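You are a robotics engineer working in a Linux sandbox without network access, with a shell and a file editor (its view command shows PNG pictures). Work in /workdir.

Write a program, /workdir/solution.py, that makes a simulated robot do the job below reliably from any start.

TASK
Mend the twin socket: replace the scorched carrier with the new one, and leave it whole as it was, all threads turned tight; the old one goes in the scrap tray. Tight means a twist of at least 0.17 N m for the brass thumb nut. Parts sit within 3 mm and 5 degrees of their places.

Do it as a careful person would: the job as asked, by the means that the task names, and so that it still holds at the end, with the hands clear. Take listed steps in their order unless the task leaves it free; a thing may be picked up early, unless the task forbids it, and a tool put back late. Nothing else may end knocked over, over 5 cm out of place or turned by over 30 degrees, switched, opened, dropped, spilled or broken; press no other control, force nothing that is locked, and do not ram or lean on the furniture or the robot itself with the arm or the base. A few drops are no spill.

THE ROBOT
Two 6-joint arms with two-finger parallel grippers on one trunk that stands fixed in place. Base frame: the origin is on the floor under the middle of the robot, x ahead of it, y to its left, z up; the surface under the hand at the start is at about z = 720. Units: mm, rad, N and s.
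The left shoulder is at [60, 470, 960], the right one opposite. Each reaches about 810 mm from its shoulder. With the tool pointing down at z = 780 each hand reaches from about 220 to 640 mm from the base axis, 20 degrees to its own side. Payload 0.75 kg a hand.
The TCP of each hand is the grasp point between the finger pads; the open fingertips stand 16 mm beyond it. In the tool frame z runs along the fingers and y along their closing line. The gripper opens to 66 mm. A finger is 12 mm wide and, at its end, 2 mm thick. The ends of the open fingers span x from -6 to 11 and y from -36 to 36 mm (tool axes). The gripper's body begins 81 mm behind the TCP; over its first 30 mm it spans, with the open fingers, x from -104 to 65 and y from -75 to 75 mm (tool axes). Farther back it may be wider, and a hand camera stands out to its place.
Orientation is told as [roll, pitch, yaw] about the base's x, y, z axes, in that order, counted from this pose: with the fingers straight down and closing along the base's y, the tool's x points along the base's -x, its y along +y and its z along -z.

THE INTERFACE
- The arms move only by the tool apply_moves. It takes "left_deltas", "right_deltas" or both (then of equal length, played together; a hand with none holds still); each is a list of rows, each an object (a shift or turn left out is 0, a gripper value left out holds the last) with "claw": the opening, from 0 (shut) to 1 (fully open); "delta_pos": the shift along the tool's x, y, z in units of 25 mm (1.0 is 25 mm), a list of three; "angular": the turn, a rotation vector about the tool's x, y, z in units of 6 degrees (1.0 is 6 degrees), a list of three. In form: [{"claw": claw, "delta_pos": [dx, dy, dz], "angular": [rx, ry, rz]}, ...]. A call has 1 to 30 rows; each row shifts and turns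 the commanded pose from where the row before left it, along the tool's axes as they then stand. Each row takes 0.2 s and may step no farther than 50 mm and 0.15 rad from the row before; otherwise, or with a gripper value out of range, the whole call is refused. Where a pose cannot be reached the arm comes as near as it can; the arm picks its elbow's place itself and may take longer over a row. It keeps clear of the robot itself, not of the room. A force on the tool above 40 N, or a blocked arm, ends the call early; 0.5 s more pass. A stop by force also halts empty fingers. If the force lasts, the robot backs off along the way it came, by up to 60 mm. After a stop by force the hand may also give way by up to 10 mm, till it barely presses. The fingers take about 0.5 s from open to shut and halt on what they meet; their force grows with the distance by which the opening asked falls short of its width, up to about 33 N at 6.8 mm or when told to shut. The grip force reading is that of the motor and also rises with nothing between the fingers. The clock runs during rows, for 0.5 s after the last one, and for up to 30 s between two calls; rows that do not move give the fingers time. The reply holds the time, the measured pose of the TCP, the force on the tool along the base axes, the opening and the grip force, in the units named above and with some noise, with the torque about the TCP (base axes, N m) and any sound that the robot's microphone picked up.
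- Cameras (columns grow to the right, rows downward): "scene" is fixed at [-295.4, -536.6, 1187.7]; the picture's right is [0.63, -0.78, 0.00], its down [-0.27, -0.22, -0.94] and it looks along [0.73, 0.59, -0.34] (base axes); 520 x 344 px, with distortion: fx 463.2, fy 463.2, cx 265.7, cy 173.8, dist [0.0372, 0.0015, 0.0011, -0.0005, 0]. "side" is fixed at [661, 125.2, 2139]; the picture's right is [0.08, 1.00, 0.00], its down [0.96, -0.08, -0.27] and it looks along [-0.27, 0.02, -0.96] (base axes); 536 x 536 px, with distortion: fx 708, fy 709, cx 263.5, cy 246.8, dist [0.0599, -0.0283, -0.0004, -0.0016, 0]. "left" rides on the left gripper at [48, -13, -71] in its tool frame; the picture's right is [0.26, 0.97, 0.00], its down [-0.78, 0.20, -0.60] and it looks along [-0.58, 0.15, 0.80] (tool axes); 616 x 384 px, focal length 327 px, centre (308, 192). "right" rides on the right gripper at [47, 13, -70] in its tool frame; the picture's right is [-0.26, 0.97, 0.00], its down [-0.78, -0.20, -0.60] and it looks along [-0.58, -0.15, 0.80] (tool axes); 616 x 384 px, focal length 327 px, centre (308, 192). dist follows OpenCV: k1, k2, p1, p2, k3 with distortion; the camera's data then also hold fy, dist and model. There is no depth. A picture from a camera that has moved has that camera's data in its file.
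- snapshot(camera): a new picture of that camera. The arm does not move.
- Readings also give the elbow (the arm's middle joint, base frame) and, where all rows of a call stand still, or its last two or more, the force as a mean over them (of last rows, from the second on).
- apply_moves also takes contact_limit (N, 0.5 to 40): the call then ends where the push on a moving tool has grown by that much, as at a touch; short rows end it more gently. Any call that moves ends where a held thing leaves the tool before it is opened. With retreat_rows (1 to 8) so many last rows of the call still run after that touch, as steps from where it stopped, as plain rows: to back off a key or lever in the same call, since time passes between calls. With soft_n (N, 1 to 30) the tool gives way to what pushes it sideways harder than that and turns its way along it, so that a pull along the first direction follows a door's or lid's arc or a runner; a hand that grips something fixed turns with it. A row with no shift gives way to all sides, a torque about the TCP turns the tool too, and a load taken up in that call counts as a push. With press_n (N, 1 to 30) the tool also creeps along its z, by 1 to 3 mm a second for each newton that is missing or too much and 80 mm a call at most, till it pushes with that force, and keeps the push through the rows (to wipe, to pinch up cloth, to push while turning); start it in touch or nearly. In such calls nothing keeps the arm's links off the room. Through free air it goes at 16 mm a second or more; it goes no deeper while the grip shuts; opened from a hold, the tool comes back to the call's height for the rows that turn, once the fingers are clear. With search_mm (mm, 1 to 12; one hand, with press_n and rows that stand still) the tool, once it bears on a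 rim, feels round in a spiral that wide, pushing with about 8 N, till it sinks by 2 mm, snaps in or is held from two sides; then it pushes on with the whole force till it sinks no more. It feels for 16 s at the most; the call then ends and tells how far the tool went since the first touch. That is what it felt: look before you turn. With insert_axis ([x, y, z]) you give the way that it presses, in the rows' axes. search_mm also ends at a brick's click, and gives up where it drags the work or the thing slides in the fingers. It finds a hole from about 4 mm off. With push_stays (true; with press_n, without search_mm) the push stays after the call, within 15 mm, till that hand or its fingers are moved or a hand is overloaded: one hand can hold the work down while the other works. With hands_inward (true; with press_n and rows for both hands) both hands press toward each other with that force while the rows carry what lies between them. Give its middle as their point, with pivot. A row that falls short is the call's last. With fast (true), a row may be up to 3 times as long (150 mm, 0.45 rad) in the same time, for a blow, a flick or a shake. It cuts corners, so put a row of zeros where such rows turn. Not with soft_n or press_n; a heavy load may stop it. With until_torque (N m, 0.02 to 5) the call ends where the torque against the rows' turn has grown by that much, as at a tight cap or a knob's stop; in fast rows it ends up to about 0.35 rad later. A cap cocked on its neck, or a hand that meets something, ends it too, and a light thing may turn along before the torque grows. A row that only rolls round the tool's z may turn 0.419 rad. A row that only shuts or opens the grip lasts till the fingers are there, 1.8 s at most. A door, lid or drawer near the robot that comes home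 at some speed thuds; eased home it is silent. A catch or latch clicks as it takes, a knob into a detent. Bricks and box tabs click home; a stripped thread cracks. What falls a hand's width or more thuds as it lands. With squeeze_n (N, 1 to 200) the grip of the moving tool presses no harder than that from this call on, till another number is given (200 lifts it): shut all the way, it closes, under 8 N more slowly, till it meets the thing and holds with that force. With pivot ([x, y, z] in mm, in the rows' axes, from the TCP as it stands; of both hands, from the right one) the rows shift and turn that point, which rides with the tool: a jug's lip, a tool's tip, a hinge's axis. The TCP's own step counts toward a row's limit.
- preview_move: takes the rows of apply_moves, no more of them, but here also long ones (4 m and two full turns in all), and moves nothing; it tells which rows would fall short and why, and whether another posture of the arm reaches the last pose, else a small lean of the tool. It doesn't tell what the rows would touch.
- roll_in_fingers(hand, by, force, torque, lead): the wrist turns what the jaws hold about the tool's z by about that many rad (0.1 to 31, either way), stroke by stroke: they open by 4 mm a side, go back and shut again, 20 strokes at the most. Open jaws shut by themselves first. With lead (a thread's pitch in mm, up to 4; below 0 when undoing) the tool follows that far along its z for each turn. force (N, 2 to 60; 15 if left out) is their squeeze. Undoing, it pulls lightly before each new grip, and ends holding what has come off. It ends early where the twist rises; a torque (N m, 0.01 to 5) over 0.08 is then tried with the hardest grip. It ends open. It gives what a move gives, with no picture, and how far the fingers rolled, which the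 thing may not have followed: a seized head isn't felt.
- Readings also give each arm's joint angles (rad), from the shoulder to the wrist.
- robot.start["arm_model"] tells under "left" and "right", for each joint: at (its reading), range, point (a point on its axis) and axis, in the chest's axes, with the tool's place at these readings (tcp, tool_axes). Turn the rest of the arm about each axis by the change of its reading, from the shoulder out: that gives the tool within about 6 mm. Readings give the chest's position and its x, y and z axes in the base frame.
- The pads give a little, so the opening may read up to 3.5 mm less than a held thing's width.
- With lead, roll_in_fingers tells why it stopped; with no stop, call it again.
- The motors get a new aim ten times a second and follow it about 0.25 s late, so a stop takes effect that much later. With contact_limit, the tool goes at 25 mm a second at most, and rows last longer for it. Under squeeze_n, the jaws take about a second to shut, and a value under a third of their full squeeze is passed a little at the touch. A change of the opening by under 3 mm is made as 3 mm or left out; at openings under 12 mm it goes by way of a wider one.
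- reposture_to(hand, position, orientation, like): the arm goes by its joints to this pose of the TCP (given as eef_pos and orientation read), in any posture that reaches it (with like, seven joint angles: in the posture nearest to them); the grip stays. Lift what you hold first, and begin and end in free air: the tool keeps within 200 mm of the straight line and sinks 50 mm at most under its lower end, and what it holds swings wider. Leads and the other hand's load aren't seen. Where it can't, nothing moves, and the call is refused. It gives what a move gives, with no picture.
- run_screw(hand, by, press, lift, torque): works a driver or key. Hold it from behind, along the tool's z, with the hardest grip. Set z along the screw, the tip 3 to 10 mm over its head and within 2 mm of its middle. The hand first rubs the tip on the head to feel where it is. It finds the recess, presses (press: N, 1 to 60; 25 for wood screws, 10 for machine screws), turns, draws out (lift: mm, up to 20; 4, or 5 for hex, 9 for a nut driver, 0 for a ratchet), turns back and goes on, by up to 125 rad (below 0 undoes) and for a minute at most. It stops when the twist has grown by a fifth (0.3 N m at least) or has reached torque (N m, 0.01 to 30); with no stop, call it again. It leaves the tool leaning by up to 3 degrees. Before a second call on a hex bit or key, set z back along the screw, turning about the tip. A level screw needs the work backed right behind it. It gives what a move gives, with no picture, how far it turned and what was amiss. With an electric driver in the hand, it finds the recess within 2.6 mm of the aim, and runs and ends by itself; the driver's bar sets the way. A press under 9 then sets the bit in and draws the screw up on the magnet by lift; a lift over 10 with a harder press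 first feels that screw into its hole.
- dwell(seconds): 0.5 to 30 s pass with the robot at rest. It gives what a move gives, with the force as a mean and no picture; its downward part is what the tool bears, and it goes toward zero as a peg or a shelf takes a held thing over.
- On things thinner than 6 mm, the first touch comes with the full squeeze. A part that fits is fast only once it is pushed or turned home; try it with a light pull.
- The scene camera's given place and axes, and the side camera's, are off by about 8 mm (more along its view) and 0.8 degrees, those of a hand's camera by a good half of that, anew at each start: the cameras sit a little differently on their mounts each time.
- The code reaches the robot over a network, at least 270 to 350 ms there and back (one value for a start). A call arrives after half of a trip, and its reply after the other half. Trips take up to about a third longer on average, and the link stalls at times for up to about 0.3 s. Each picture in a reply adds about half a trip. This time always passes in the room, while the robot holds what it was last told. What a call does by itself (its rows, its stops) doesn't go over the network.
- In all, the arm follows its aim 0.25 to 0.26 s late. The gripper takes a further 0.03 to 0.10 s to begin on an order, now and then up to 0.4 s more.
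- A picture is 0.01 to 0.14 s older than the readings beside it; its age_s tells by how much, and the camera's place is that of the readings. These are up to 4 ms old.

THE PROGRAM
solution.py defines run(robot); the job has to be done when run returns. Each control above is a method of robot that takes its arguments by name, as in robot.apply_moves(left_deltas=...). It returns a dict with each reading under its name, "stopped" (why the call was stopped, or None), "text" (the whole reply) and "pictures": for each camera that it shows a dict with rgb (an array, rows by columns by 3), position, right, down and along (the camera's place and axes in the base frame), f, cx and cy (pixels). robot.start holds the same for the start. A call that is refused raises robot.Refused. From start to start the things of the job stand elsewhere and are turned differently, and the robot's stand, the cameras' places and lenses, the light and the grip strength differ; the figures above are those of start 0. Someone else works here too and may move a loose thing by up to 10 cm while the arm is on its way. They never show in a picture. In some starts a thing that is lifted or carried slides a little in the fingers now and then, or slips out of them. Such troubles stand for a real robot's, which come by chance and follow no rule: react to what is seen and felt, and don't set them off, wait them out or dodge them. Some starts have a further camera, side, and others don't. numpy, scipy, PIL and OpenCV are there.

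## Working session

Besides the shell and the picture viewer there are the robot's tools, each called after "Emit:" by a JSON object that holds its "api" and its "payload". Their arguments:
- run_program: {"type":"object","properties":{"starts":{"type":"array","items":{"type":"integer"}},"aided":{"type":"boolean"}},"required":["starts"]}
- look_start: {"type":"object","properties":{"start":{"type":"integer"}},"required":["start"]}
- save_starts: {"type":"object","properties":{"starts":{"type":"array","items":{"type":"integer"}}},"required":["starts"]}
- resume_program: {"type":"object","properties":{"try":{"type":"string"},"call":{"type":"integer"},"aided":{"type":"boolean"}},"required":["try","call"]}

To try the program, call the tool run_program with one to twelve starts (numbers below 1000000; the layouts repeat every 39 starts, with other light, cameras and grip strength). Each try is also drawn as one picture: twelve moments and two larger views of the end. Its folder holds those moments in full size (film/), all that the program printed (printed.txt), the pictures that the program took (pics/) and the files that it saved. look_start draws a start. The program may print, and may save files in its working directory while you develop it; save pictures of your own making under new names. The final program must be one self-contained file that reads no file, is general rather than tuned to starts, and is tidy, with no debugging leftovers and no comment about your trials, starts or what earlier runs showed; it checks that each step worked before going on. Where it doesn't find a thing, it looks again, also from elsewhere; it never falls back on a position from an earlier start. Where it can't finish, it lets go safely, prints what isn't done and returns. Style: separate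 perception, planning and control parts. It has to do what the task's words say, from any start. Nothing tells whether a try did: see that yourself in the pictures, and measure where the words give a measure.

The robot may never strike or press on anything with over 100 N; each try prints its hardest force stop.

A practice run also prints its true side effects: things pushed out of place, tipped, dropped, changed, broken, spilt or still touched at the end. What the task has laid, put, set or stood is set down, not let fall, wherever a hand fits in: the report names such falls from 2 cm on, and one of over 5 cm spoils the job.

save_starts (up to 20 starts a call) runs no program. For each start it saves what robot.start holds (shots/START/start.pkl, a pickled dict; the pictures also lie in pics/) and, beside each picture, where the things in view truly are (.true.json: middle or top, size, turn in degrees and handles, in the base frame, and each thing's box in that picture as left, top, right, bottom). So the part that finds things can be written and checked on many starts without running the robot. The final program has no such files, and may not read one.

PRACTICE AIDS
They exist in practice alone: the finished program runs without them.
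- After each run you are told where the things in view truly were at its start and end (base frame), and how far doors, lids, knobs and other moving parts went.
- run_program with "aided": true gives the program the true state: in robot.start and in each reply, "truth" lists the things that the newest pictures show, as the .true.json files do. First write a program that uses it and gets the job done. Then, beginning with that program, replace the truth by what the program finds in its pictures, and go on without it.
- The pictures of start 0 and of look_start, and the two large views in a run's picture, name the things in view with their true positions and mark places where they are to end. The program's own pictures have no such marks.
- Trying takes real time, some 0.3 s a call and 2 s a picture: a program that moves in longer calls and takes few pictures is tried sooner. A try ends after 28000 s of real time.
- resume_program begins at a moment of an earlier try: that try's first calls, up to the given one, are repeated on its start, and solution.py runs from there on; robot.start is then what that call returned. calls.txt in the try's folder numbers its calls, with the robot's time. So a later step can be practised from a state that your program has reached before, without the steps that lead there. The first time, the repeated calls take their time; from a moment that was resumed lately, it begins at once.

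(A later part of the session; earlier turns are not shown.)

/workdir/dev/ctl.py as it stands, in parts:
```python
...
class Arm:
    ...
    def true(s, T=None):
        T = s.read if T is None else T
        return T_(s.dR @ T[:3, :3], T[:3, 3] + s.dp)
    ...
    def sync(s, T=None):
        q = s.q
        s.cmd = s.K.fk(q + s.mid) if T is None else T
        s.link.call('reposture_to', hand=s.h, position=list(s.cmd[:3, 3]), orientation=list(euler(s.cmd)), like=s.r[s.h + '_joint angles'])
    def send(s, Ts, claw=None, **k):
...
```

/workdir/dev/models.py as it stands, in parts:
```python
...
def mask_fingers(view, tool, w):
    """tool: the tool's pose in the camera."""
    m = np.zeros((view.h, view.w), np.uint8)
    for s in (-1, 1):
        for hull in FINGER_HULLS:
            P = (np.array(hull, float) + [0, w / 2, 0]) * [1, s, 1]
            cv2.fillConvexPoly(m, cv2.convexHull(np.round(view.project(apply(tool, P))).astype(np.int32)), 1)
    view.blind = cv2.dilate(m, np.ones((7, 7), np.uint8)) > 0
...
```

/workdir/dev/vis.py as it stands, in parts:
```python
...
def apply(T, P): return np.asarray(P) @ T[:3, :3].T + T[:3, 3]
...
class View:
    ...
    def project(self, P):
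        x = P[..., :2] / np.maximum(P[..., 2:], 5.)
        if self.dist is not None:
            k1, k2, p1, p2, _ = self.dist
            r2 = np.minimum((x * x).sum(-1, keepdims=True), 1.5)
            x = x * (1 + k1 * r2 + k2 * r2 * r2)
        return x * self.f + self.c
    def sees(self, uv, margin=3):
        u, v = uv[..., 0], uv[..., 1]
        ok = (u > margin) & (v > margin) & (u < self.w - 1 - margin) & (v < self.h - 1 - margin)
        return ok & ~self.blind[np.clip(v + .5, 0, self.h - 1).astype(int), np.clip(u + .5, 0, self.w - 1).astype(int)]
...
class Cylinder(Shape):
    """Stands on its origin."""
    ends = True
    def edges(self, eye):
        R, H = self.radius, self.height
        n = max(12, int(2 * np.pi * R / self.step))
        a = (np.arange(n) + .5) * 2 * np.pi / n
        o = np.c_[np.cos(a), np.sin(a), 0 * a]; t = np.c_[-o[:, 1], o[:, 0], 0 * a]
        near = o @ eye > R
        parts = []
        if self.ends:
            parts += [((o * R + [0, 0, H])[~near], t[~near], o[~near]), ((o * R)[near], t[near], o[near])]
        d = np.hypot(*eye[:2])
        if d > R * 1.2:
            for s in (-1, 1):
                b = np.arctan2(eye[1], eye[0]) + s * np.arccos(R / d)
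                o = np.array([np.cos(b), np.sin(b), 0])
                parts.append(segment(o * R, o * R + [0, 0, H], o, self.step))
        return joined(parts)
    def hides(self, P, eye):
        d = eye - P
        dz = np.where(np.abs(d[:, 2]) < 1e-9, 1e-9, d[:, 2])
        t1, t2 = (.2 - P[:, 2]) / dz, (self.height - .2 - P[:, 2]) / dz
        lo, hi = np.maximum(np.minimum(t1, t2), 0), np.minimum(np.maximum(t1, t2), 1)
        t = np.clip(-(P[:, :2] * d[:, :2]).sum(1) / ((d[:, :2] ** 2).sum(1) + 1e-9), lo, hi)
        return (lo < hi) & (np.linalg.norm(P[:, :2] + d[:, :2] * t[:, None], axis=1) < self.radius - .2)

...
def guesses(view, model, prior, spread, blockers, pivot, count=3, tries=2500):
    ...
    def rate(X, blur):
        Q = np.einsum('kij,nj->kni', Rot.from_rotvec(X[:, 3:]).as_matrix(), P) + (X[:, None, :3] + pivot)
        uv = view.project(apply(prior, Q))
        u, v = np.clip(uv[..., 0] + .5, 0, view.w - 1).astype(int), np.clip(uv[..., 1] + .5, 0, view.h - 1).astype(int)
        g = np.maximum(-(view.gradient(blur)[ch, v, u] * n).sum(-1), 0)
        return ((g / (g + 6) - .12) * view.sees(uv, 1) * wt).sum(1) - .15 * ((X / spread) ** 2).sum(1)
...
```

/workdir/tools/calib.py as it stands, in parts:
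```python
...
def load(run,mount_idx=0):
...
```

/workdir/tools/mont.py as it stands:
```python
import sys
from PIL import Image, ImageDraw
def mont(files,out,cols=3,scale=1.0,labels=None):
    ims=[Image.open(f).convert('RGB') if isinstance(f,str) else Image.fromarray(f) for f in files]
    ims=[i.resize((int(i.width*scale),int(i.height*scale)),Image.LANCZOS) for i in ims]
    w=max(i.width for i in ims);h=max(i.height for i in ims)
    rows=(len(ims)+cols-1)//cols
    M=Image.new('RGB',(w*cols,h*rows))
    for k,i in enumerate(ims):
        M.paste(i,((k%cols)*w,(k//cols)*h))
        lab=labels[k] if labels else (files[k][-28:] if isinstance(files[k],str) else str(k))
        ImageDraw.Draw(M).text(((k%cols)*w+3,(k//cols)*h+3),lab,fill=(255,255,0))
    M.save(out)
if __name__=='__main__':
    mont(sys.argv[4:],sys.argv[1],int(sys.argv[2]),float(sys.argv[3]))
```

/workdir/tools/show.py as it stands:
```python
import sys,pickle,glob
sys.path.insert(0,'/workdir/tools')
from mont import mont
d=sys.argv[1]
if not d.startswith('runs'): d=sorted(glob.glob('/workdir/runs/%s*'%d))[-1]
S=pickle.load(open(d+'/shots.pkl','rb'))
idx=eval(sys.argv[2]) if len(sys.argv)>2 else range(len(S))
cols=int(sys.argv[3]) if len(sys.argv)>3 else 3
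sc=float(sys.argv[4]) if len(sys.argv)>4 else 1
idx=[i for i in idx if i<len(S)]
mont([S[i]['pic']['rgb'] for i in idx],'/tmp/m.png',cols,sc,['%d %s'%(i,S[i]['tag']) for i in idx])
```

Emit:
{"api": "run_program", "payload": {"starts": [0,2,4,9,14,18,19,25], "aided": true}}

```text
start 0: the program ran to its end; ended at 35 s after 22 calls; force stops 0; side effects: none; picture: runs/014_start0/film.png
truly, at the start (base frame, mm): socket block middle [429.0, 2.0, 757.0], turned -96.0 degrees; new carrier middle [295.0, 258.0, 733.0], turned -101.0 degrees; socket cover middle [429.0, 2.0, 760.0], turned -96.0 degrees; contact bar middle [419.0, 3.0, 758.0], turned -96.0 degrees; contact bar middle [438.0, 1.0, 758.0], turned -96.0 degrees; brass thumb nut middle [435.0, 62.0, 786.0], turned -96.0 degrees; brass thumb nut middle [422.0, -57.0, 786.0], turned -96.0 degrees; scrap tray top [331.0, -231.0, 724.0], turned -93.0 degrees; clothes peg middle [310.0, -20.0, 725.0], turned -85.0 degrees; scrap tray middle [331.0, -231.0, 734.0], turned -93.0 degrees; spares board middle [358.0, 323.0, 723.0], turned -104.0 degrees; cream plug of the power strip middle [585.0, -85.0, 743.0], turned -139.0 degrees; leaflet middle [633.0, 353.0, 853.0], turned -96.0 degrees
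truly, at the end (base frame, mm): socket block middle [429.0, 2.0, 757.0], turned -96.0 degrees; new carrier middle [295.0, 258.0, 733.0], turned -101.0 degrees; socket cover middle [429.0, 2.0, 760.0], turned -96.0 degrees; brass thumb nut middle [435.0, 62.0, 786.0], turned -96.0 degrees; brass thumb nut middle [422.0, -57.0, 786.0], turned -96.0 degrees; scrap tray top [331.0, -231.0, 724.0], turned -93.0 degrees; spares board middle [358.0, 323.0, 723.0], turned -104.0 degrees; scrap tray middle [331.0, -231.0, 734.0], turned -93.0 degrees; leaflet middle [633.0, 353.0, 853.0], turned -96.0 degrees
truly, parts that move: tool drawer slides from 0 (shut) to 260 (open) mm: 0 at the start, 0 to 0 on the way, 0 at the end
[('left', array([ 4.83, -2.33, 78.45])), ('right', array([ 0.87, -2.29, 96.09]))]

start 2: the program ran to its end; ended at 34 s after 22 calls; force stops 0; side effects: none; picture: runs/014_start2/film.png
truly, at the start (base frame, mm): socket block middle [423.0, 219.0, 757.0], turned -109.0 degrees; new carrier middle [345.0, 418.0, 734.0], turned 94.0 degrees; socket cover middle [423.0, 219.0, 760.0], turned -109.0 degrees; brass thumb nut middle [442.0, 275.0, 786.0], turned -109.0 degrees; brass thumb nut middle [403.0, 162.0, 786.0], turned -109.0 degrees; scrap tray top [332.0, -83.0, 724.0], turned -82.0 degrees; scrap tray middle [332.0, -83.0, 734.0], turned -82.0 degrees; clothes peg middle [310.0, 130.0, 725.0], turned -85.0 degrees; spares board middle [333.0, 447.0, 723.0], turned -65.0 degrees; tool drawer middle [303.0, -106.0, 606.0], slid to 0.0 (shut 0.0, open 260.0); leaflet middle [640.0, 522.0, 853.0], turned -92.0 degrees; cream plug of the power strip middle [585.0, 65.0, 743.0], turned -139.0 degrees
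truly, at the end (base frame, mm): socket block middle [423.0, 219.0, 757.0], turned -109.0 degrees; new carrier middle [345.0, 418.0, 734.0], turned 94.0 degrees; socket cover middle [423.0, 219.0, 760.0], turned -109.0 degrees; brass thumb nut middle [442.0, 275.0, 786.0], turned -109.0 degrees; brass thumb nut middle [403.0, 162.0, 786.0], turned -109.0 degrees; scrap tray top [332.0, -83.0, 724.0], turned -82.0 degrees; spares board middle [333.0, 447.0, 723.0], turned -65.0 degrees; clothes peg middle [310.0, 130.0, 725.0], turned -85.0 degrees; tape drawer middle [303.0, 431.0, 606.0], slid to 0.0 (shut 0.0, open 260.0); leaflet middle [640.0, 522.0, 853.0], turned -92.0 degrees; scrap tray middle [332.0, -83.0, 734.0], turned -82.0 degrees
truly, parts that move: tool drawer slides from 0 (shut) to 260 (open) mm: 0 at the start, 0 to 0 on the way, 0 at the end; tape drawer slides from 0 (shut) to 260 (open) mm: 0 at the start, 0 to 0 on the way, 0 at the end
[('left', array([-0.76, -0.18, 96.68])), ('right', array([ 1.79,  1.58, 89.64]))]

start 4: the program ran to its end; ended at 33 s after 22 calls; force stops 0; side effects: none; picture: runs/014_start4/film.png
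truly, at the start (base frame, mm): socket block middle [463.0, -90.0, 757.0], turned -87.0 degrees; new carrier middle [301.0, 349.0, 734.0], turned -102.0 degrees; socket cover middle [463.0, -90.0, 760.0], turned -87.0 degrees; contact bar middle [454.0, -90.0, 758.0], turned -87.0 degrees; contact bar middle [473.0, -89.0, 758.0], turned -87.0 degrees; brass thumb nut middle [460.0, -30.0, 786.0], turned -87.0 degrees; brass thumb nut middle [467.0, -150.0, 786.0], turned -87.0 degrees; scrap tray top [265.0, -197.0, 724.0], turned -56.0 degrees; clothes peg middle [310.0, 30.0, 725.0], turned -85.0 degrees; scrap tray middle [265.0, -197.0, 734.0], turned -56.0 degrees; cream plug of the power strip middle [585.0, -35.0, 743.0], turned -139.0 degrees; tool drawer middle [303.0, -206.0, 606.0], slid to 0.0 (shut 0.0, open 260.0); spares board middle [329.0, 334.0, 723.0], turned -84.0 degrees; white power strip middle [740.0, -283.0, 740.0], turned -82.0 degrees; grey and orange lead of the power strip middle [745.0, -219.0, 732.0]
truly, at the end (base frame, mm): socket block middle [463.0, -90.0, 757.0], turned -87.0 degrees; new carrier middle [301.0, 349.0, 734.0], turned -102.0 degrees; socket cover middle [463.0, -90.0, 760.0], turned -87.0 degrees; brass thumb nut middle [460.0, -30.0, 786.0], turned -87.0 degrees; brass thumb nut middle [467.0, -150.0, 786.0], turned -87.0 degrees; scrap tray top [265.0, -197.0, 724.0], turned -56.0 degrees; spares board middle [329.0, 334.0, 723.0], turned -84.0 degrees; scrap tray middle [265.0, -197.0, 734.0], turned -56.0 degrees; leaflet middle [667.0, 417.0, 853.0], turned -104.0 degrees; tool drawer middle [303.0, -206.0, 606.0], slid to 0.0 (shut 0.0, open 260.0)
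truly, parts that move: tool drawer slides from 0 (shut) to 260 (open) mm: 0 at the start, 0 to 0 on the way, 0 at the end
[('left', array([-1.5 , -6.44, 92.29])), ('right', array([ 0.63,  0.43, 86.24]))]

start 9: the program ran to its end; ended at 33 s after 22 calls; force stops 0; side effects: none; picture: runs/014_start9/film.png
truly, at the start (base frame, mm): socket block middle [467.0, 342.0, 757.0], turned -91.0 degrees; new carrier middle [294.0, 327.0, 734.0], turned 136.0 degrees; socket cover middle [467.0, 342.0, 760.0], turned -91.0 degrees; brass thumb nut middle [468.0, 402.0, 786.0], turned -91.0 degrees; brass thumb nut middle [466.0, 282.0, 786.0], turned -91.0 degrees; scrap tray top [300.0, -197.0, 724.0], turned -100.0 degrees; clothes peg middle [360.0, 30.0, 725.0], turned -85.0 degrees; spares board middle [345.0, 318.0, 723.0], turned -89.0 degrees; scrap tray middle [300.0, -197.0, 734.0], turned -100.0 degrees; leaflet middle [682.0, 375.0, 853.0], turned -105.0 degrees; tape drawer middle [353.0, 331.0, 606.0], slid to 0.0 (shut 0.0, open 260.0); cream plug of the power strip middle [635.0, -35.0, 743.0], turned -139.0 degrees; tool drawer middle [353.0, -206.0, 606.0], slid to 0.0 (shut 0.0, open 260.0)
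truly, at the end (base frame, mm): socket block middle [467.0, 342.0, 757.0], turned -91.0 degrees; new carrier middle [294.0, 327.0, 734.0], turned 136.0 degrees; socket cover middle [467.0, 342.0, 760.0], turned -91.0 degrees; contact bar middle [477.0, 342.0, 758.0], turned -91.0 degrees; brass thumb nut middle [468.0, 402.0, 786.0], turned -91.0 degrees; brass thumb nut middle [466.0, 282.0, 786.0], turned -91.0 degrees; scrap tray top [300.0, -197.0, 724.0], turned -100.0 degrees; spares board middle [345.0, 318.0, 723.0], turned -89.0 degrees; scrap tray middle [300.0, -197.0, 734.0], turned -100.0 degrees; tape drawer middle [353.0, 331.0, 606.0], slid to 0.0 (shut 0.0, open 260.0); leaflet middle [682.0, 375.0, 853.0], turned -105.0 degrees; tool drawer middle [353.0, -206.0, 606.0], slid to 0.0 (shut 0.0, open 260.0)
truly, parts that move: tape drawer slides from 0 (shut) to 260 (open) mm: 0 at the start, 0 to 0 on the way, 0 at the end; tool drawer slides from 0 (shut) to 260 (open) mm: 0 at the start, 0 to 0 on the way, 0 at the end
[('left', array([ 4.94, -0.51, 91.63])), ('right', array([ 0.28, -3.  , 73.87]))]

start 14: the program ran to its end; ended at 34 s after 22 calls; force stops 0; side effects: none; picture: runs/014_start14/film.png
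truly, at the start (base frame, mm): socket block middle [537.0, 198.0, 757.0], turned -96.0 degrees; new carrier middle [329.0, 237.0, 734.0], turned -108.0 degrees; socket cover middle [537.0, 198.0, 760.0], turned -96.0 degrees; brass thumb nut middle [543.0, 258.0, 786.0], turned -96.0 degrees; brass thumb nut middle [532.0, 138.0, 786.0], turned -96.0 degrees; scrap tray top [432.0, -217.0, 724.0], turned -55.0 degrees; spares board middle [356.0, 264.0, 723.0], turned -114.0 degrees; clothes peg middle [410.0, -70.0, 725.0], turned -85.0 degrees; scrap tray middle [432.0, -217.0, 734.0], turned -55.0 degrees; leaflet middle [714.0, 294.0, 853.0], turned -91.0 degrees; tape drawer middle [403.0, 231.0, 606.0], slid to 0.0 (shut 0.0, open 260.0); cream plug of the power strip middle [685.0, -135.0, 743.0], turned -139.0 degrees
truly, at the end (base frame, mm): socket block middle [537.0, 198.0, 757.0], turned -96.0 degrees; new carrier middle [329.0, 237.0, 734.0], turned -108.0 degrees; socket cover middle [537.0, 198.0, 760.0], turned -96.0 degrees; contact bar middle [528.0, 199.0, 758.0], turned -96.0 degrees; contact bar middle [547.0, 197.0, 758.0], turned -96.0 degrees; brass thumb nut middle [543.0, 258.0, 786.0], turned -96.0 degrees; brass thumb nut middle [532.0, 138.0, 786.0], turned -96.0 degrees; scrap tray top [432.0, -217.0, 724.0], turned -55.0 degrees; spares board middle [356.0, 264.0, 723.0], turned -114.0 degrees; scrap tray middle [432.0, -217.0, 734.0], turned -55.0 degrees; tool drawer middle [403.0, -306.0, 606.0], slid to 0.0 (shut 0.0, open 260.0); clothes peg middle [410.0, -70.0, 725.0], turned -85.0 degrees; tape drawer middle [403.0, 231.0, 606.0], slid to 0.0 (shut 0.0, open 260.0)
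truly, parts that move: tape drawer slides from 0 (shut) to 260 (open) mm: 0 at the start, 0 to 0 on the way, 0 at the end; tool drawer slides from 0 (shut) to 260 (open) mm: 0 at the start, 0 to 0 on the way, 0 at the end
[('left', array([ 0.04, -5.26, 87.03])), ('right', array([ 2.92, -0.82, 82.19]))]

start 18: the program ran to its end; ended at 34 s after 22 calls; force stops 0; side effects: none; picture: runs/014_start18/film.png
truly, at the start (base frame, mm): socket block middle [489.0, 298.0, 757.0], turned -87.0 degrees; new carrier middle [424.0, 530.0, 732.0], turned -106.0 degrees; socket cover middle [489.0, 298.0, 760.0], turned -87.0 degrees; contact bar middle [479.0, 298.0, 758.0], turned -87.0 degrees; contact bar middle [498.0, 298.0, 758.0], turned -87.0 degrees; brass thumb nut middle [486.0, 358.0, 786.0], turned -87.0 degrees; brass thumb nut middle [492.0, 238.0, 786.0], turned -87.0 degrees; scrap tray top [517.0, -92.0, 724.0], turned -108.0 degrees; clothes peg middle [460.0, 130.0, 725.0], turned -85.0 degrees; scrap tray middle [517.0, -92.0, 734.0], turned -108.0 degrees; spares board middle [491.0, 517.0, 723.0], turned -81.0 degrees; tool drawer middle [453.0, -106.0, 606.0], slid to 0.0 (shut 0.0, open 260.0); leaflet middle [705.0, 516.0, 853.0], turned -80.0 degrees; tape drawer middle [453.0, 431.0, 606.0], slid to 0.0 (shut 0.0, open 260.0); cream plug of the power strip middle [735.0, 65.0, 743.0], turned -139.0 degrees
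truly, at the end (base frame, mm): socket block middle [489.0, 298.0, 757.0], turned -87.0 degrees; new carrier middle [424.0, 530.0, 732.0], turned -106.0 degrees; socket cover middle [489.0, 298.0, 760.0], turned -87.0 degrees; contact bar middle [479.0, 298.0, 758.0], turned -87.0 degrees; contact bar middle [498.0, 298.0, 758.0], turned -87.0 degrees; brass thumb nut middle [486.0, 358.0, 786.0], turned -87.0 degrees; brass thumb nut middle [492.0, 238.0, 786.0], turned -87.0 degrees; spares board middle [491.0, 517.0, 723.0], turned -81.0 degrees; clothes peg middle [460.0, 130.0, 725.0], turned -85.0 degrees; tape drawer middle [453.0, 431.0, 606.0], slid to 0.0 (shut 0.0, open 260.0)
truly, parts that move: tool drawer slides from 0 (shut) to 260 (open) mm: 0 at the start, 0 to 0 on the way, 0 at the end; tape drawer slides from 0 (shut) to 260 (open) mm: 0 at the start, 0 to 0 on the way, 0 at the end
[('left', array([-1.14, -1.9 , 83.61])), ('right', array([-3.73, -4.05, 79.74]))]

start 19: the program ran to its end; ended at 35 s after 22 calls; force stops 0; side effects: none; picture: runs/014_start19/film.png
truly, at the start (base frame, mm): socket block middle [579.0, 228.0, 757.0], turned -72.0 degrees; new carrier middle [373.0, 358.0, 734.0], turned -3.0 degrees; socket cover middle [579.0, 228.0, 760.0], turned -72.0 degrees; brass thumb nut middle [560.0, 285.0, 786.0], turned -72.0 degrees; brass thumb nut middle [598.0, 171.0, 786.0], turned -72.0 degrees; scrap tray top [371.0, -29.0, 724.0], turned -89.0 degrees; scrap tray middle [371.0, -29.0, 734.0], turned -89.0 degrees; spares board middle [403.0, 398.0, 723.0], turned -55.0 degrees; clothes peg middle [460.0, 80.0, 725.0], turned -85.0 degrees; tape drawer middle [453.0, 381.0, 606.0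], slid to 0.0 (shut 0.0, open 260.0); tool drawer middle [453.0, -156.0, 606.0], slid to 0.0 (shut 0.0, open 260.0)
truly, at the end (base frame, mm): socket block middle [579.0, 228.0, 757.0], turned -72.0 degrees; new carrier middle [373.0, 358.0, 734.0], turned -3.0 degrees; socket cover middle [579.0, 228.0, 760.0], turned -72.0 degrees; contact bar middle [570.0, 225.0, 758.0], turned -72.0 degrees; brass thumb nut middle [560.0, 285.0, 786.0], turned -72.0 degrees; brass thumb nut middle [598.0, 171.0, 786.0], turned -72.0 degrees; scrap tray top [371.0, -29.0, 724.0], turned -89.0 degrees; spares board middle [403.0, 398.0, 723.0], turned -55.0 degrees; tape drawer middle [453.0, 381.0, 606.0], slid to 0.0 (shut 0.0, open 260.0)
truly, parts that move: tape drawer slides from 0 (shut) to 260 (open) mm: 0 at the start, 0 to 0 on the way, 0 at the end; tool drawer slides from 0 (shut) to 260 (open) mm: 0 at the start, 0 to 0 on the way, 0 at the end
[('left', array([ 1.52, -8.14, 89.16])), ('right', array([ 0.19, -3.4 , 86.58]))]

start 25: the program ran to its end; ended at 33 s after 22 calls; force stops 0; side effects: none; picture: runs/014_start25/film.png
truly, at the start (base frame, mm): socket block middle [431.0, 138.0, 757.0], turned -92.0 degrees; new carrier middle [259.0, 449.0, 734.0], turned 120.0 degrees; socket cover middle [431.0, 138.0, 760.0], turned -92.0 degrees; contact bar middle [421.0, 138.0, 758.0], turned -92.0 degrees; contact bar middle [440.0, 138.0, 758.0], turned -92.0 degrees; brass thumb nut middle [432.0, 198.0, 786.0], turned -92.0 degrees; brass thumb nut middle [429.0, 78.0, 786.0], turned -92.0 degrees; scrap tray top [320.0, -102.0, 724.0], turned -123.0 degrees; scrap tray middle [320.0, -102.0, 734.0], turned -123.0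 degrees; clothes peg middle [310.0, 130.0, 725.0], turned -85.0 degrees; leaflet middle [530.0, 520.0, 853.0], turned -84.0 degrees; spares board middle [223.0, 485.0, 723.0], turned -83.0 degrees; cream plug of the power strip middle [585.0, 65.0, 743.0], turned -139.0 degrees
truly, at the end (base frame, mm): socket block middle [431.0, 138.0, 757.0], turned -92.0 degrees; new carrier middle [259.0, 449.0, 734.0], turned 120.0 degrees; socket cover middle [431.0, 138.0, 760.0], turned -92.0 degrees; brass thumb nut middle [432.0, 198.0, 786.0], turned -92.0 degrees; brass thumb nut middle [429.0, 78.0, 786.0], turned -92.0 degrees; scrap tray top [320.0, -102.0, 724.0], turned -123.0 degrees; spares board middle [223.0, 485.0, 723.0], turned -83.0 degrees; leaflet middle [530.0, 520.0, 853.0], turned -84.0 degrees; clothes peg middle [310.0, 130.0, 725.0], turned -85.0 degrees; tape drawer middle [303.0, 431.0, 606.0], slid to 0.0 (shut 0.0, open 260.0); scrap tray middle [320.0, -102.0, 734.0], turned -123.0 degrees
truly, parts that move: tape drawer slides from 0 (shut) to 260 (open) mm: 0 at the start, 0 to 0 on the way, 0 at the end
[('left', array([ 4.86, -0.78, 82.84])), ('right', array([-3.52, -0.7 , 88.71]))]
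```

```bash
cd /workdir && cat > /tmp/a.py <<'EOF'
import sys;sys.path.insert(0,'/workdir/dev');sys.path.insert(0,'/workdir/tools')
from ctl import *
from mont import mont
ims=[]
for s in [0, 2, 4, 9, 14, 18, 19, 25]:
    S=pickle.load(open('/workdir/runs/014_start%d/shots.pkl'%s,'rb'))
    xs=np.arange(720,100,-2.5);ys=np.arange(660,-460,-2.5)
    P=np.stack(np.broadcast_arrays(xs[:,None],ys[None],730.),-1)
    out=np.zeros(P.shape,np.uint8);best=np.zeros(P.shape[:2])
    for d in S:
        V=View(d['pic']);mask_fingers(V,d['tool'],66)
        Q=apply(inv(d['cam']),P);uv=V.project(Q).astype(np.float32)
        w=V.sees(uv)*(Q[...,2]>0)*(d['cam'][2,3]-730)/np.linalg.norm(Q,axis=-1)
        im=cv2.remap(V.rgb.astype(np.uint8),uv[...,0],uv[...,1],cv2.INTER_LINEAR)
        out[w>best]=im[w>best];best=np.maximum(best,w)
    ims.append(out)
ims.append(cv2.resize(S[1]['pic']['rgb'],(out.shape[1],out.shape[0])))
mont(ims,'/tmp/m.png',3,1.1,[str(i) for i in [0, 2, 4, 9, 14, 18, 19, 25,'']])
EOF
python3 /tmp/a.py
```

```text
(no output)
```

View /tmp/m.png

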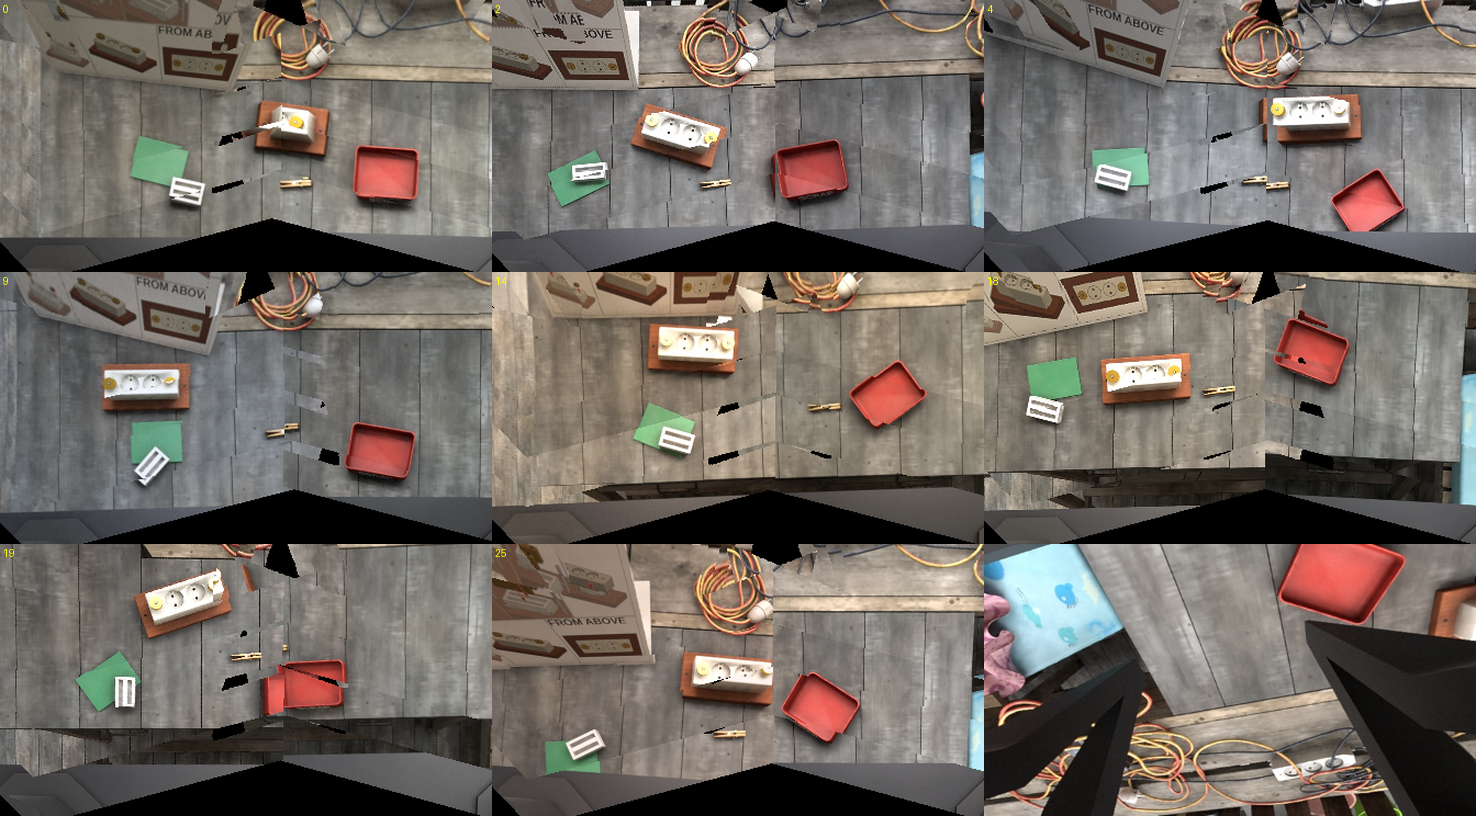

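```bash
mkdir -p /workdir/src && cd /workdir/src && cat > p0_geometry.py <<'EOF'
"""Mends the twin socket: swaps the scorched carrier for the new one and closes the socket again.

The program has five parts: geometry, perception, planning, control and the job itself.
Lengths are in mm, angles in rad, and poses are 4 x 4 matrices.
"""
import copy
import itertools

import cv2
import numpy as np
from scipy.ndimage import distance_transform_edt, map_coordinates
from scipy.spatial import ConvexHull
from scipy.spatial.transform import Rotation

# ======================================================================================
# Geometry
# ======================================================================================

TABLE = 720.
X, Y, UP = np.eye(3)
FINGERS_DOWN = np.diag([-1., 1., -1.])


def turn(vector):
    return Rotation.from_rotvec(vector).as_matrix()


def turn_vector(matrix):
    return Rotation.from_matrix(matrix).as_rotvec()


def nearest_turn(matrix):
    u, _, v = np.linalg.svd(matrix)
    return u @ v


def pose(position=(0, 0, 0), rotation=np.eye(3)):
    T = np.eye(4)
    T[:3, :3], T[:3, 3] = rotation, position
    return T


def level(position, yaw=0.):
    return pose(position, turn(UP * yaw))


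def yaw_of(T):
    return np.arctan2(T[1, 0], T[0, 0])


def inverse(T):
    return pose(-T[:3, :3].T @ T[:3, 3], T[:3, :3].T)


def apply(T, points):
    return np.asarray(points) @ T[:3, :3].T + T[:3, 3]


def shifted(T, shift):
    return pose(T[:3, 3] + shift, T[:3, :3])


def gap(A, B):
    """The shift and the turn from A to B, in the base's axes."""
    return np.r_[B[:3, 3] - A[:3, 3], turn_vector(B[:3, :3] @ A[:3, :3].T)]


def stepped(T, step):
    """T moved by a shift and a turn in the base's axes."""
    return pose(T[:3, 3] + step[:3], turn(step[3:]) @ T[:3, :3])


def offset(A, B):
    """The shift and the turn from A to B, in A's axes."""
    return gap(np.eye(4), inverse(A) @ B)


def nudged(T, step):
    """T moved by a shift and a turn in its own axes."""
    return T @ pose(step[:3], turn(step[3:]))


def norm(vector):
    return np.linalg.norm(vector, axis=-1)


def unit(vector):
    return vector / (norm(vector)[..., None] + 1e-12)


def spread(shift, height, tilt, yaw):
    """The covariance of a pose, from its standard deviations in mm and degrees."""
    return np.diag(np.r_[np.broadcast_to(shift, 2), height, np.radians(np.r_[np.broadcast_to(tilt, 2), yaw])] ** 2)


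class Trouble(Exception):
    """A step did not work."""


EOF
cat > p1_tracker.py <<'EOF'
# ======================================================================================
# Perception: fitting the outline of a model to a hand camera's picture
# ======================================================================================

# Colour channels; a shape names the one in which it is brighter than its surroundings.
RED, WHITE, BRASS, DARK, GREEN, LIGHT = range(6)
CHANNELS = np.array([[1, -1, 0], [0, 0, .6], [.25, .5, -.75], [-.2, -.2, -.2], [-1, 1, 0], [.2, .2, .2]], np.float32)

# Corners of convex pieces that cover one finger, with y counted from its pad.
FINGER_PIECES = [
    [(7.6, 0, 17.2), (7.6, 2.2, 17.2), (-2.3, 0, 16.4), (18.5, 24.3, -36), (-20.7, 5, -36), (-20, 24, -36), (15, 5, -36)],
    [(24, 0, -47), (24, 22, -47), (15, 32, -45), (-20, 32, -45), (-20, 3, -45), (20, 0, -55), (20, 30, -55)]]


class View:
    """A picture of a hand camera."""

    def __init__(self, picture):
        self.rgb = np.asarray(picture['rgb'], np.float32)
        self.rows, self.columns = self.rgb.shape[:2]
        self.focal = picture['f']
        self.centre = np.array([picture['cx'], picture['cy']])
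        axes = np.array([picture['right'], picture['down'], picture['along']], float).T
        self.stated = pose(picture['position'], nearest_turn(axes))
        self.planes = cv2.GaussianBlur(self.rgb, (0, 0), .7) @ CHANNELS.T
        self.blind = np.zeros((self.rows, self.columns), bool)
        self.eye = self.tool_read = None

    @property
    def camera(self):
        """The camera's pose in the base frame, as far as it is known now."""
        return self.eye.true(self.tool_read) @ inverse(self.eye.mount)

    def project(self, points):
        return points[..., :2] / np.maximum(points[..., 2:], 5.) * self.focal + self.centre

    def pixel(self, uv):
        return (np.clip(uv[..., 1] + .5, 0, self.rows - 1).astype(int),
                np.clip(uv[..., 0] + .5, 0, self.columns - 1).astype(int))

    def sees(self, uv, margin=3):
        inside = (uv > margin).all(-1) & (uv < np.array([self.columns, self.rows]) - 1 - margin).all(-1)
        return inside & ~self.blind[self.pixel(uv)]

    def mask_fingers(self, mount, width):
        mask = np.zeros(self.blind.shape, np.uint8)
        for side, piece in itertools.product((-1, 1), FINGER_PIECES):
            corners = (np.array(piece) + Y * width / 2) * [1, side, 1]
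            cv2.fillConvexPoly(mask, cv2.convexHull(np.round(self.project(apply(mount, corners))).astype(np.int32)), 1)
        self.blind = cv2.dilate(mask, np.ones((7, 7), np.uint8)) > 0

    def gradient(self, blur):
        planes = [cv2.GaussianBlur(plane, (0, 0), blur) for plane in cv2.split(self.planes)]
        slopes = [[cv2.Sobel(plane, -1, 1, 0), cv2.Sobel(plane, -1, 0, 1)] for plane in planes]
        return np.array(slopes).transpose(0, 2, 3, 1) * (blur / 8)


class Shape:
    """A piece of a model.

    edges(eye) gives rows of point, tangent and outward direction as seen from the eye;
    hides(points, eye) tells which points it covers. A shape that is 'sunk' into the one
    listed before it is not covered by that one.
    """
    channel, weight, step, solid, sunk = None, 1., 3., False, False

    def __init__(self, at=(0, 0, 0), **fields):
        self.at = at if np.shape(at) == (4, 4) else pose(at)
        self.__dict__.update(fields)

    def segment(self, a, b, out):
        a, b = np.asarray(a, float), np.asarray(b, float)
        count = max(2, int(norm(b - a) / self.step))
        points = a + (b - a) * ((np.arange(count) + .5) / count)[:, None]
        return np.c_[points, np.tile(np.r_[unit(b - a), out], (count, 1))]

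    def circle(self, height=0.):
        count = max(10, int(2 * np.pi * abs(self.radius) / self.step))
        angles = (np.arange(count) + .5) * 2 * np.pi / count
        out = np.c_[np.cos(angles), np.sin(angles), 0 * angles]
        return np.c_[out * self.radius + UP * height, np.cross(UP, out), out]


class Line(Shape):
    def edges(self, eye):
        return self.segment(self.a, self.b, self.out)


class Ring(Shape):
    """A round spot; with a radius below 0, a round gap in its channel."""

    def edges(self, eye):
        return self.circle()


class Box(Shape):
    """Stands on its origin; its edges are rounded."""
    solid, rounding = True, 0.

    def edges(self, eye):
        middle = UP * self.size[2] / 2
        half, eye = np.array(self.size) / 2 - self.rounding, eye - middle
        rows = [np.zeros((0, 9))]
        for a, sb, sc in itertools.product(range(3), (-1, 1), (-1, 1)):
            along, b, c = np.eye(3)[a], np.eye(3)[a - 2] * sb, np.eye(3)[a - 1] * sc
            point = (b + c) * half
            if ((eye - point) @ b > 0) != ((eye - point) @ c > 0):
                out = unit(np.cross(along, eye - point))
                out *= np.sign(out @ (b + c))
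                point, reach = middle + point + out * self.rounding, along * (half[a] - .7)
                rows.append(self.segment(point - reach, point + reach, out))
        return np.vstack(rows)

    def hides(self, points, eye):
        half = np.array(self.size) / 2 - (.35 * self.rounding + .25)
        rays, points = eye - points + 1e-9, points - UP * self.size[2] / 2
        a, b = (-half - points) / rays, (half - points) / rays
        return np.maximum(np.minimum(a, b).max(1), 0) < np.minimum(np.maximum(a, b).min(1), 1)


class Cylinder(Shape):
    """Stands on its origin."""
    solid = True

    def edges(self, eye):
        foot, top = self.circle(), self.circle(self.height)
        near = foot[:, 6:] @ eye > self.radius
        rows = [top[~near], foot[near]]
        if norm(eye[:2]) > 1.2 * self.radius:
            for side in (-1, 1):
                out = turn(UP * side * np.arccos(self.radius / norm(eye[:2]))) @ unit(eye * [1, 1, 0])
                rows.append(self.segment(out * self.radius, out * self.radius + UP * self.height, out))
        return np.vstack(rows)

    def hides(self, points, eye):
        rays = eye - points + 1e-9
        a, b = (.2 - points[:, 2]) / rays[:, 2], (self.height - .2 - points[:, 2]) / rays[:, 2]
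        first, last = np.maximum(np.minimum(a, b), 0), np.minimum(np.maximum(a, b), 1)
        closest = np.clip(-(points * rays)[:, :2].sum(1) / norm(rays[:, :2]) ** 2, first, last)
        return (first < last) & (norm((points + rays * closest[:, None])[:, :2]) < self.radius - .2)


def moved(shapes, T):
    return [type(shape)(**{**shape.__dict__, 'at': T @ shape.at}) for shape in shapes]


class Outline:
    """The edge points of a model that the camera sees. T and the blockers are in the camera's frame."""

    def __init__(self, view, model, T, blockers=(), margin=3):
        eye, rows = inverse(T)[:3, 3], [np.zeros((0, 13))]
        body = -1
        for index, shape in enumerate(model):
            body = body if shape.sunk else index
            if shape.channel is not None:
                edges, R = shape.edges(apply(inverse(shape.at), eye)), shape.at[:3, :3]
                rows.append(np.c_[apply(shape.at, edges[:, :3]), edges[:, 3:6] @ R.T, edges[:, 6:] @ R.T,
                                  np.tile([shape.channel, shape.weight, index, body], (len(edges), 1))])
        rows = np.vstack(rows)
        keep = (apply(T, rows[:, :3])[:, 2] > 15) & view.sees(view.project(apply(T, rows[:, :3])), margin)
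        for index, shape in enumerate(list(model) + moved(blockers, inverse(T))):
            if shape.solid:
                local = inverse(shape.at)
                keep &= ~shape.hides(apply(local, rows[:, :3]), apply(local, eye)) | (rows[:, 11:] == index).any(1)
        rows = rows[keep]
        self.points, self.channel, self.weight = rows[:, :3], rows[:, 9].astype(int), rows[:, 10]
        self.shape = rows[:, 11].astype(int)
        self.uv = view.project(apply(T, self.points))
        self.along = unit(view.project(apply(T, self.points + .1 * rows[:, 3:6])) - self.uv)
        normal = self.along[:, ::-1] * [-1, 1]
        outward = view.project(apply(T, self.points + .1 * rows[:, 6:9])) - self.uv
        self.normal = normal * np.sign((outward * normal).sum(1, keepdims=True) + 1e-12)

    def peaks(self, view, reach):
        """The offsets along each normal at which the picture has a fitting edge, and how clear each is."""
        steps = np.arange(-reach - 1.5, reach + 2.)
        profile = 0
        for side in (-1.2, 0, 1.2):
            uv = (self.uv + side * self.along)[:, None] + self.normal[:, None] * steps[:, None]
            index = [uv[..., 1], uv[..., 0], np.broadcast_to(self.channel[:, None], uv.shape[:2])]
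            profile = profile + map_coordinates(view.planes, index, order=1, mode='nearest') / 3
        drop = profile[:, :-1] - profile[:, 1:]
        a, b, c = drop[:, :-2], drop[:, 1:-1], drop[:, 2:]
        at = steps[1:-2] + .5 + np.clip(.5 * (a - c) / np.minimum(a - 2 * b + c, -1e-6), -.5, .5)
        seen = view.sees(self.uv[:, None] + self.normal[:, None] * at[..., None], 1)
        strength = np.where((b > a) & (b >= c) & (b > 0) & seen, b, 0)
        best = np.argsort(-strength, axis=1)[:, :3]
        at, strength = np.take_along_axis(at, best, 1), np.take_along_axis(strength, best, 1)
        return at, strength ** 2 / (strength ** 2 + 2.5 ** 2) * np.sqrt(strength / (strength[:, :1] + 1e-6))


class Fit:
    """A model's pose T in the camera, fitted to the picture's edges from a first guess.

    share is the part of the outline that lies on edges. info and pull are the curvature and
    the slope, at T, of the log likelihood that the picture gives.
    """

    def __init__(self, view, model, T, prior, doubt, blockers=(), swell=.6):
        self.T, self.share, self.count, self.score = T, 0., 0, -np.inf
        known = np.zeros((8, 8))
        known[:6, :6], known[6:, 6:] = np.linalg.inv(doubt), np.eye(2) / swell ** 2
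        bloom = np.zeros(2)
        for scale in (5, 3, 1.8, 1.2, .9):
            outline = Outline(view, model, T, blockers)
            if len(outline.points) < 8:
                return
            at, clear = outline.peaks(view, int(2.5 * scale + 2))
            blooms = np.c_[np.array([0, 1, 0, -1, 0, 1])[outline.channel], outline.channel == BRASS]
            weight = outline.weight / (4 * scale ** 2)
            for _ in range(3):
                points = apply(T, outline.points)
                miss = at - (((view.project(points) - outline.uv) * outline.normal).sum(1) + blooms @ bloom)[:, None]
                match = clear * np.exp(-.5 * (miss / scale) ** 2)
                match /= match.sum(1, keepdims=True) + .15
                across = outline.normal * view.focal / points[:, 2:]
                slope = np.c_[across, -(across * points[:, :2]).sum(1) / points[:, 2]] @ T[:3, :3]
                J = np.c_[slope, np.cross(outline.points, slope), blooms]
                H = (J.T * match.sum(1) * weight) @ J + known
                step = np.linalg.solve(H, J.T @ ((match * miss).sum(1) * weight) - known @ np.r_[offset(prior, T), bloom])
                T, bloom = nudged(T, step[:6]), bloom + step[6:]
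        self.T, self.outline, self.count = T, outline, len(outline.points)
        self.hit = (clear * np.exp(-.5 * (miss / 1.2) ** 2)).max(1)
        self.share = np.average(self.hit, weights=outline.weight)
        self.pull = known[:6, :6] @ offset(prior, T)
        self.doubt = np.linalg.inv(H)[:6, :6]
        self.info = np.linalg.inv(self.doubt) - known[:6, :6]
        self.score = (self.hit - .25) @ outline.weight - .5 * offset(prior, T) @ self.pull

    @property
    def good(self):
        return self.count >= 15 and self.share >= .5


def guesses(view, model, prior, doubt, blockers):
    """A few distinct poses near the prior whose outlines lie well on the picture's edges."""
    outline = Outline(view, model, prior, blockers, margin=-60)
    if len(outline.points) < 8:
        return []
    random = np.random.default_rng(0)
    some = random.permutation(len(outline.points))[:160]
    points, normal, root = outline.points[some], outline.normal[some], np.linalg.cholesky(doubt)

    def projected(samples):
        steps = samples @ root.T
        turned = np.einsum('kij,nj->kni', turn(steps[:, 3:]), points)
        return view.project(apply(prior, turned + steps[:, None, :3]))

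    samples = random.normal(size=(2500, 6)) * random.uniform(.3, 1.4, (2500, 1))
    for blur, jitter in ((6, .3), (4, .18), (2.5, .1), (2.5, 0)):
        uv = projected(samples)
        edge = np.maximum(-(view.gradient(blur)[(outline.channel[some], *view.pixel(uv))] * normal).sum(-1), 0)
        rating = ((edge / (edge + 6) - .12) * view.sees(uv, 1)) @ outline.weight[some] - .15 * (samples ** 2).sum(1)
        samples = samples[np.argsort(-rating)[:40]]
        if jitter:
            noise = random.normal(size=(800, 6)) * jitter * random.uniform(.2, 1, (800, 1))
            samples = np.r_[samples, np.repeat(samples, 20, 0) + noise]
    uv, chosen = projected(samples), []
    for index in range(len(samples)):
        if all(np.abs(((uv[index] - uv[other]) * normal).sum(1)).mean() > 2.5 for other in chosen):
            chosen.append(index)
    return [nudged(prior, root @ samples[index]) for index in chosen[:3]]


def locate(view, model, prior, doubt, blockers=(), **options):
    """The best fit of a model near its prior pose in the camera; doubt is in the model's axes."""
    starts = [prior] + guesses(view, model, prior, doubt, blockers)
    return max((Fit(view, model, T, prior, doubt, blockers, **options) for T in starts), key=lambda fit: fit.score)


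EOF
cd /workdir && python3 tools/show.py 006 "range(9,17)" 3 .8
```

```text
(no output)
```

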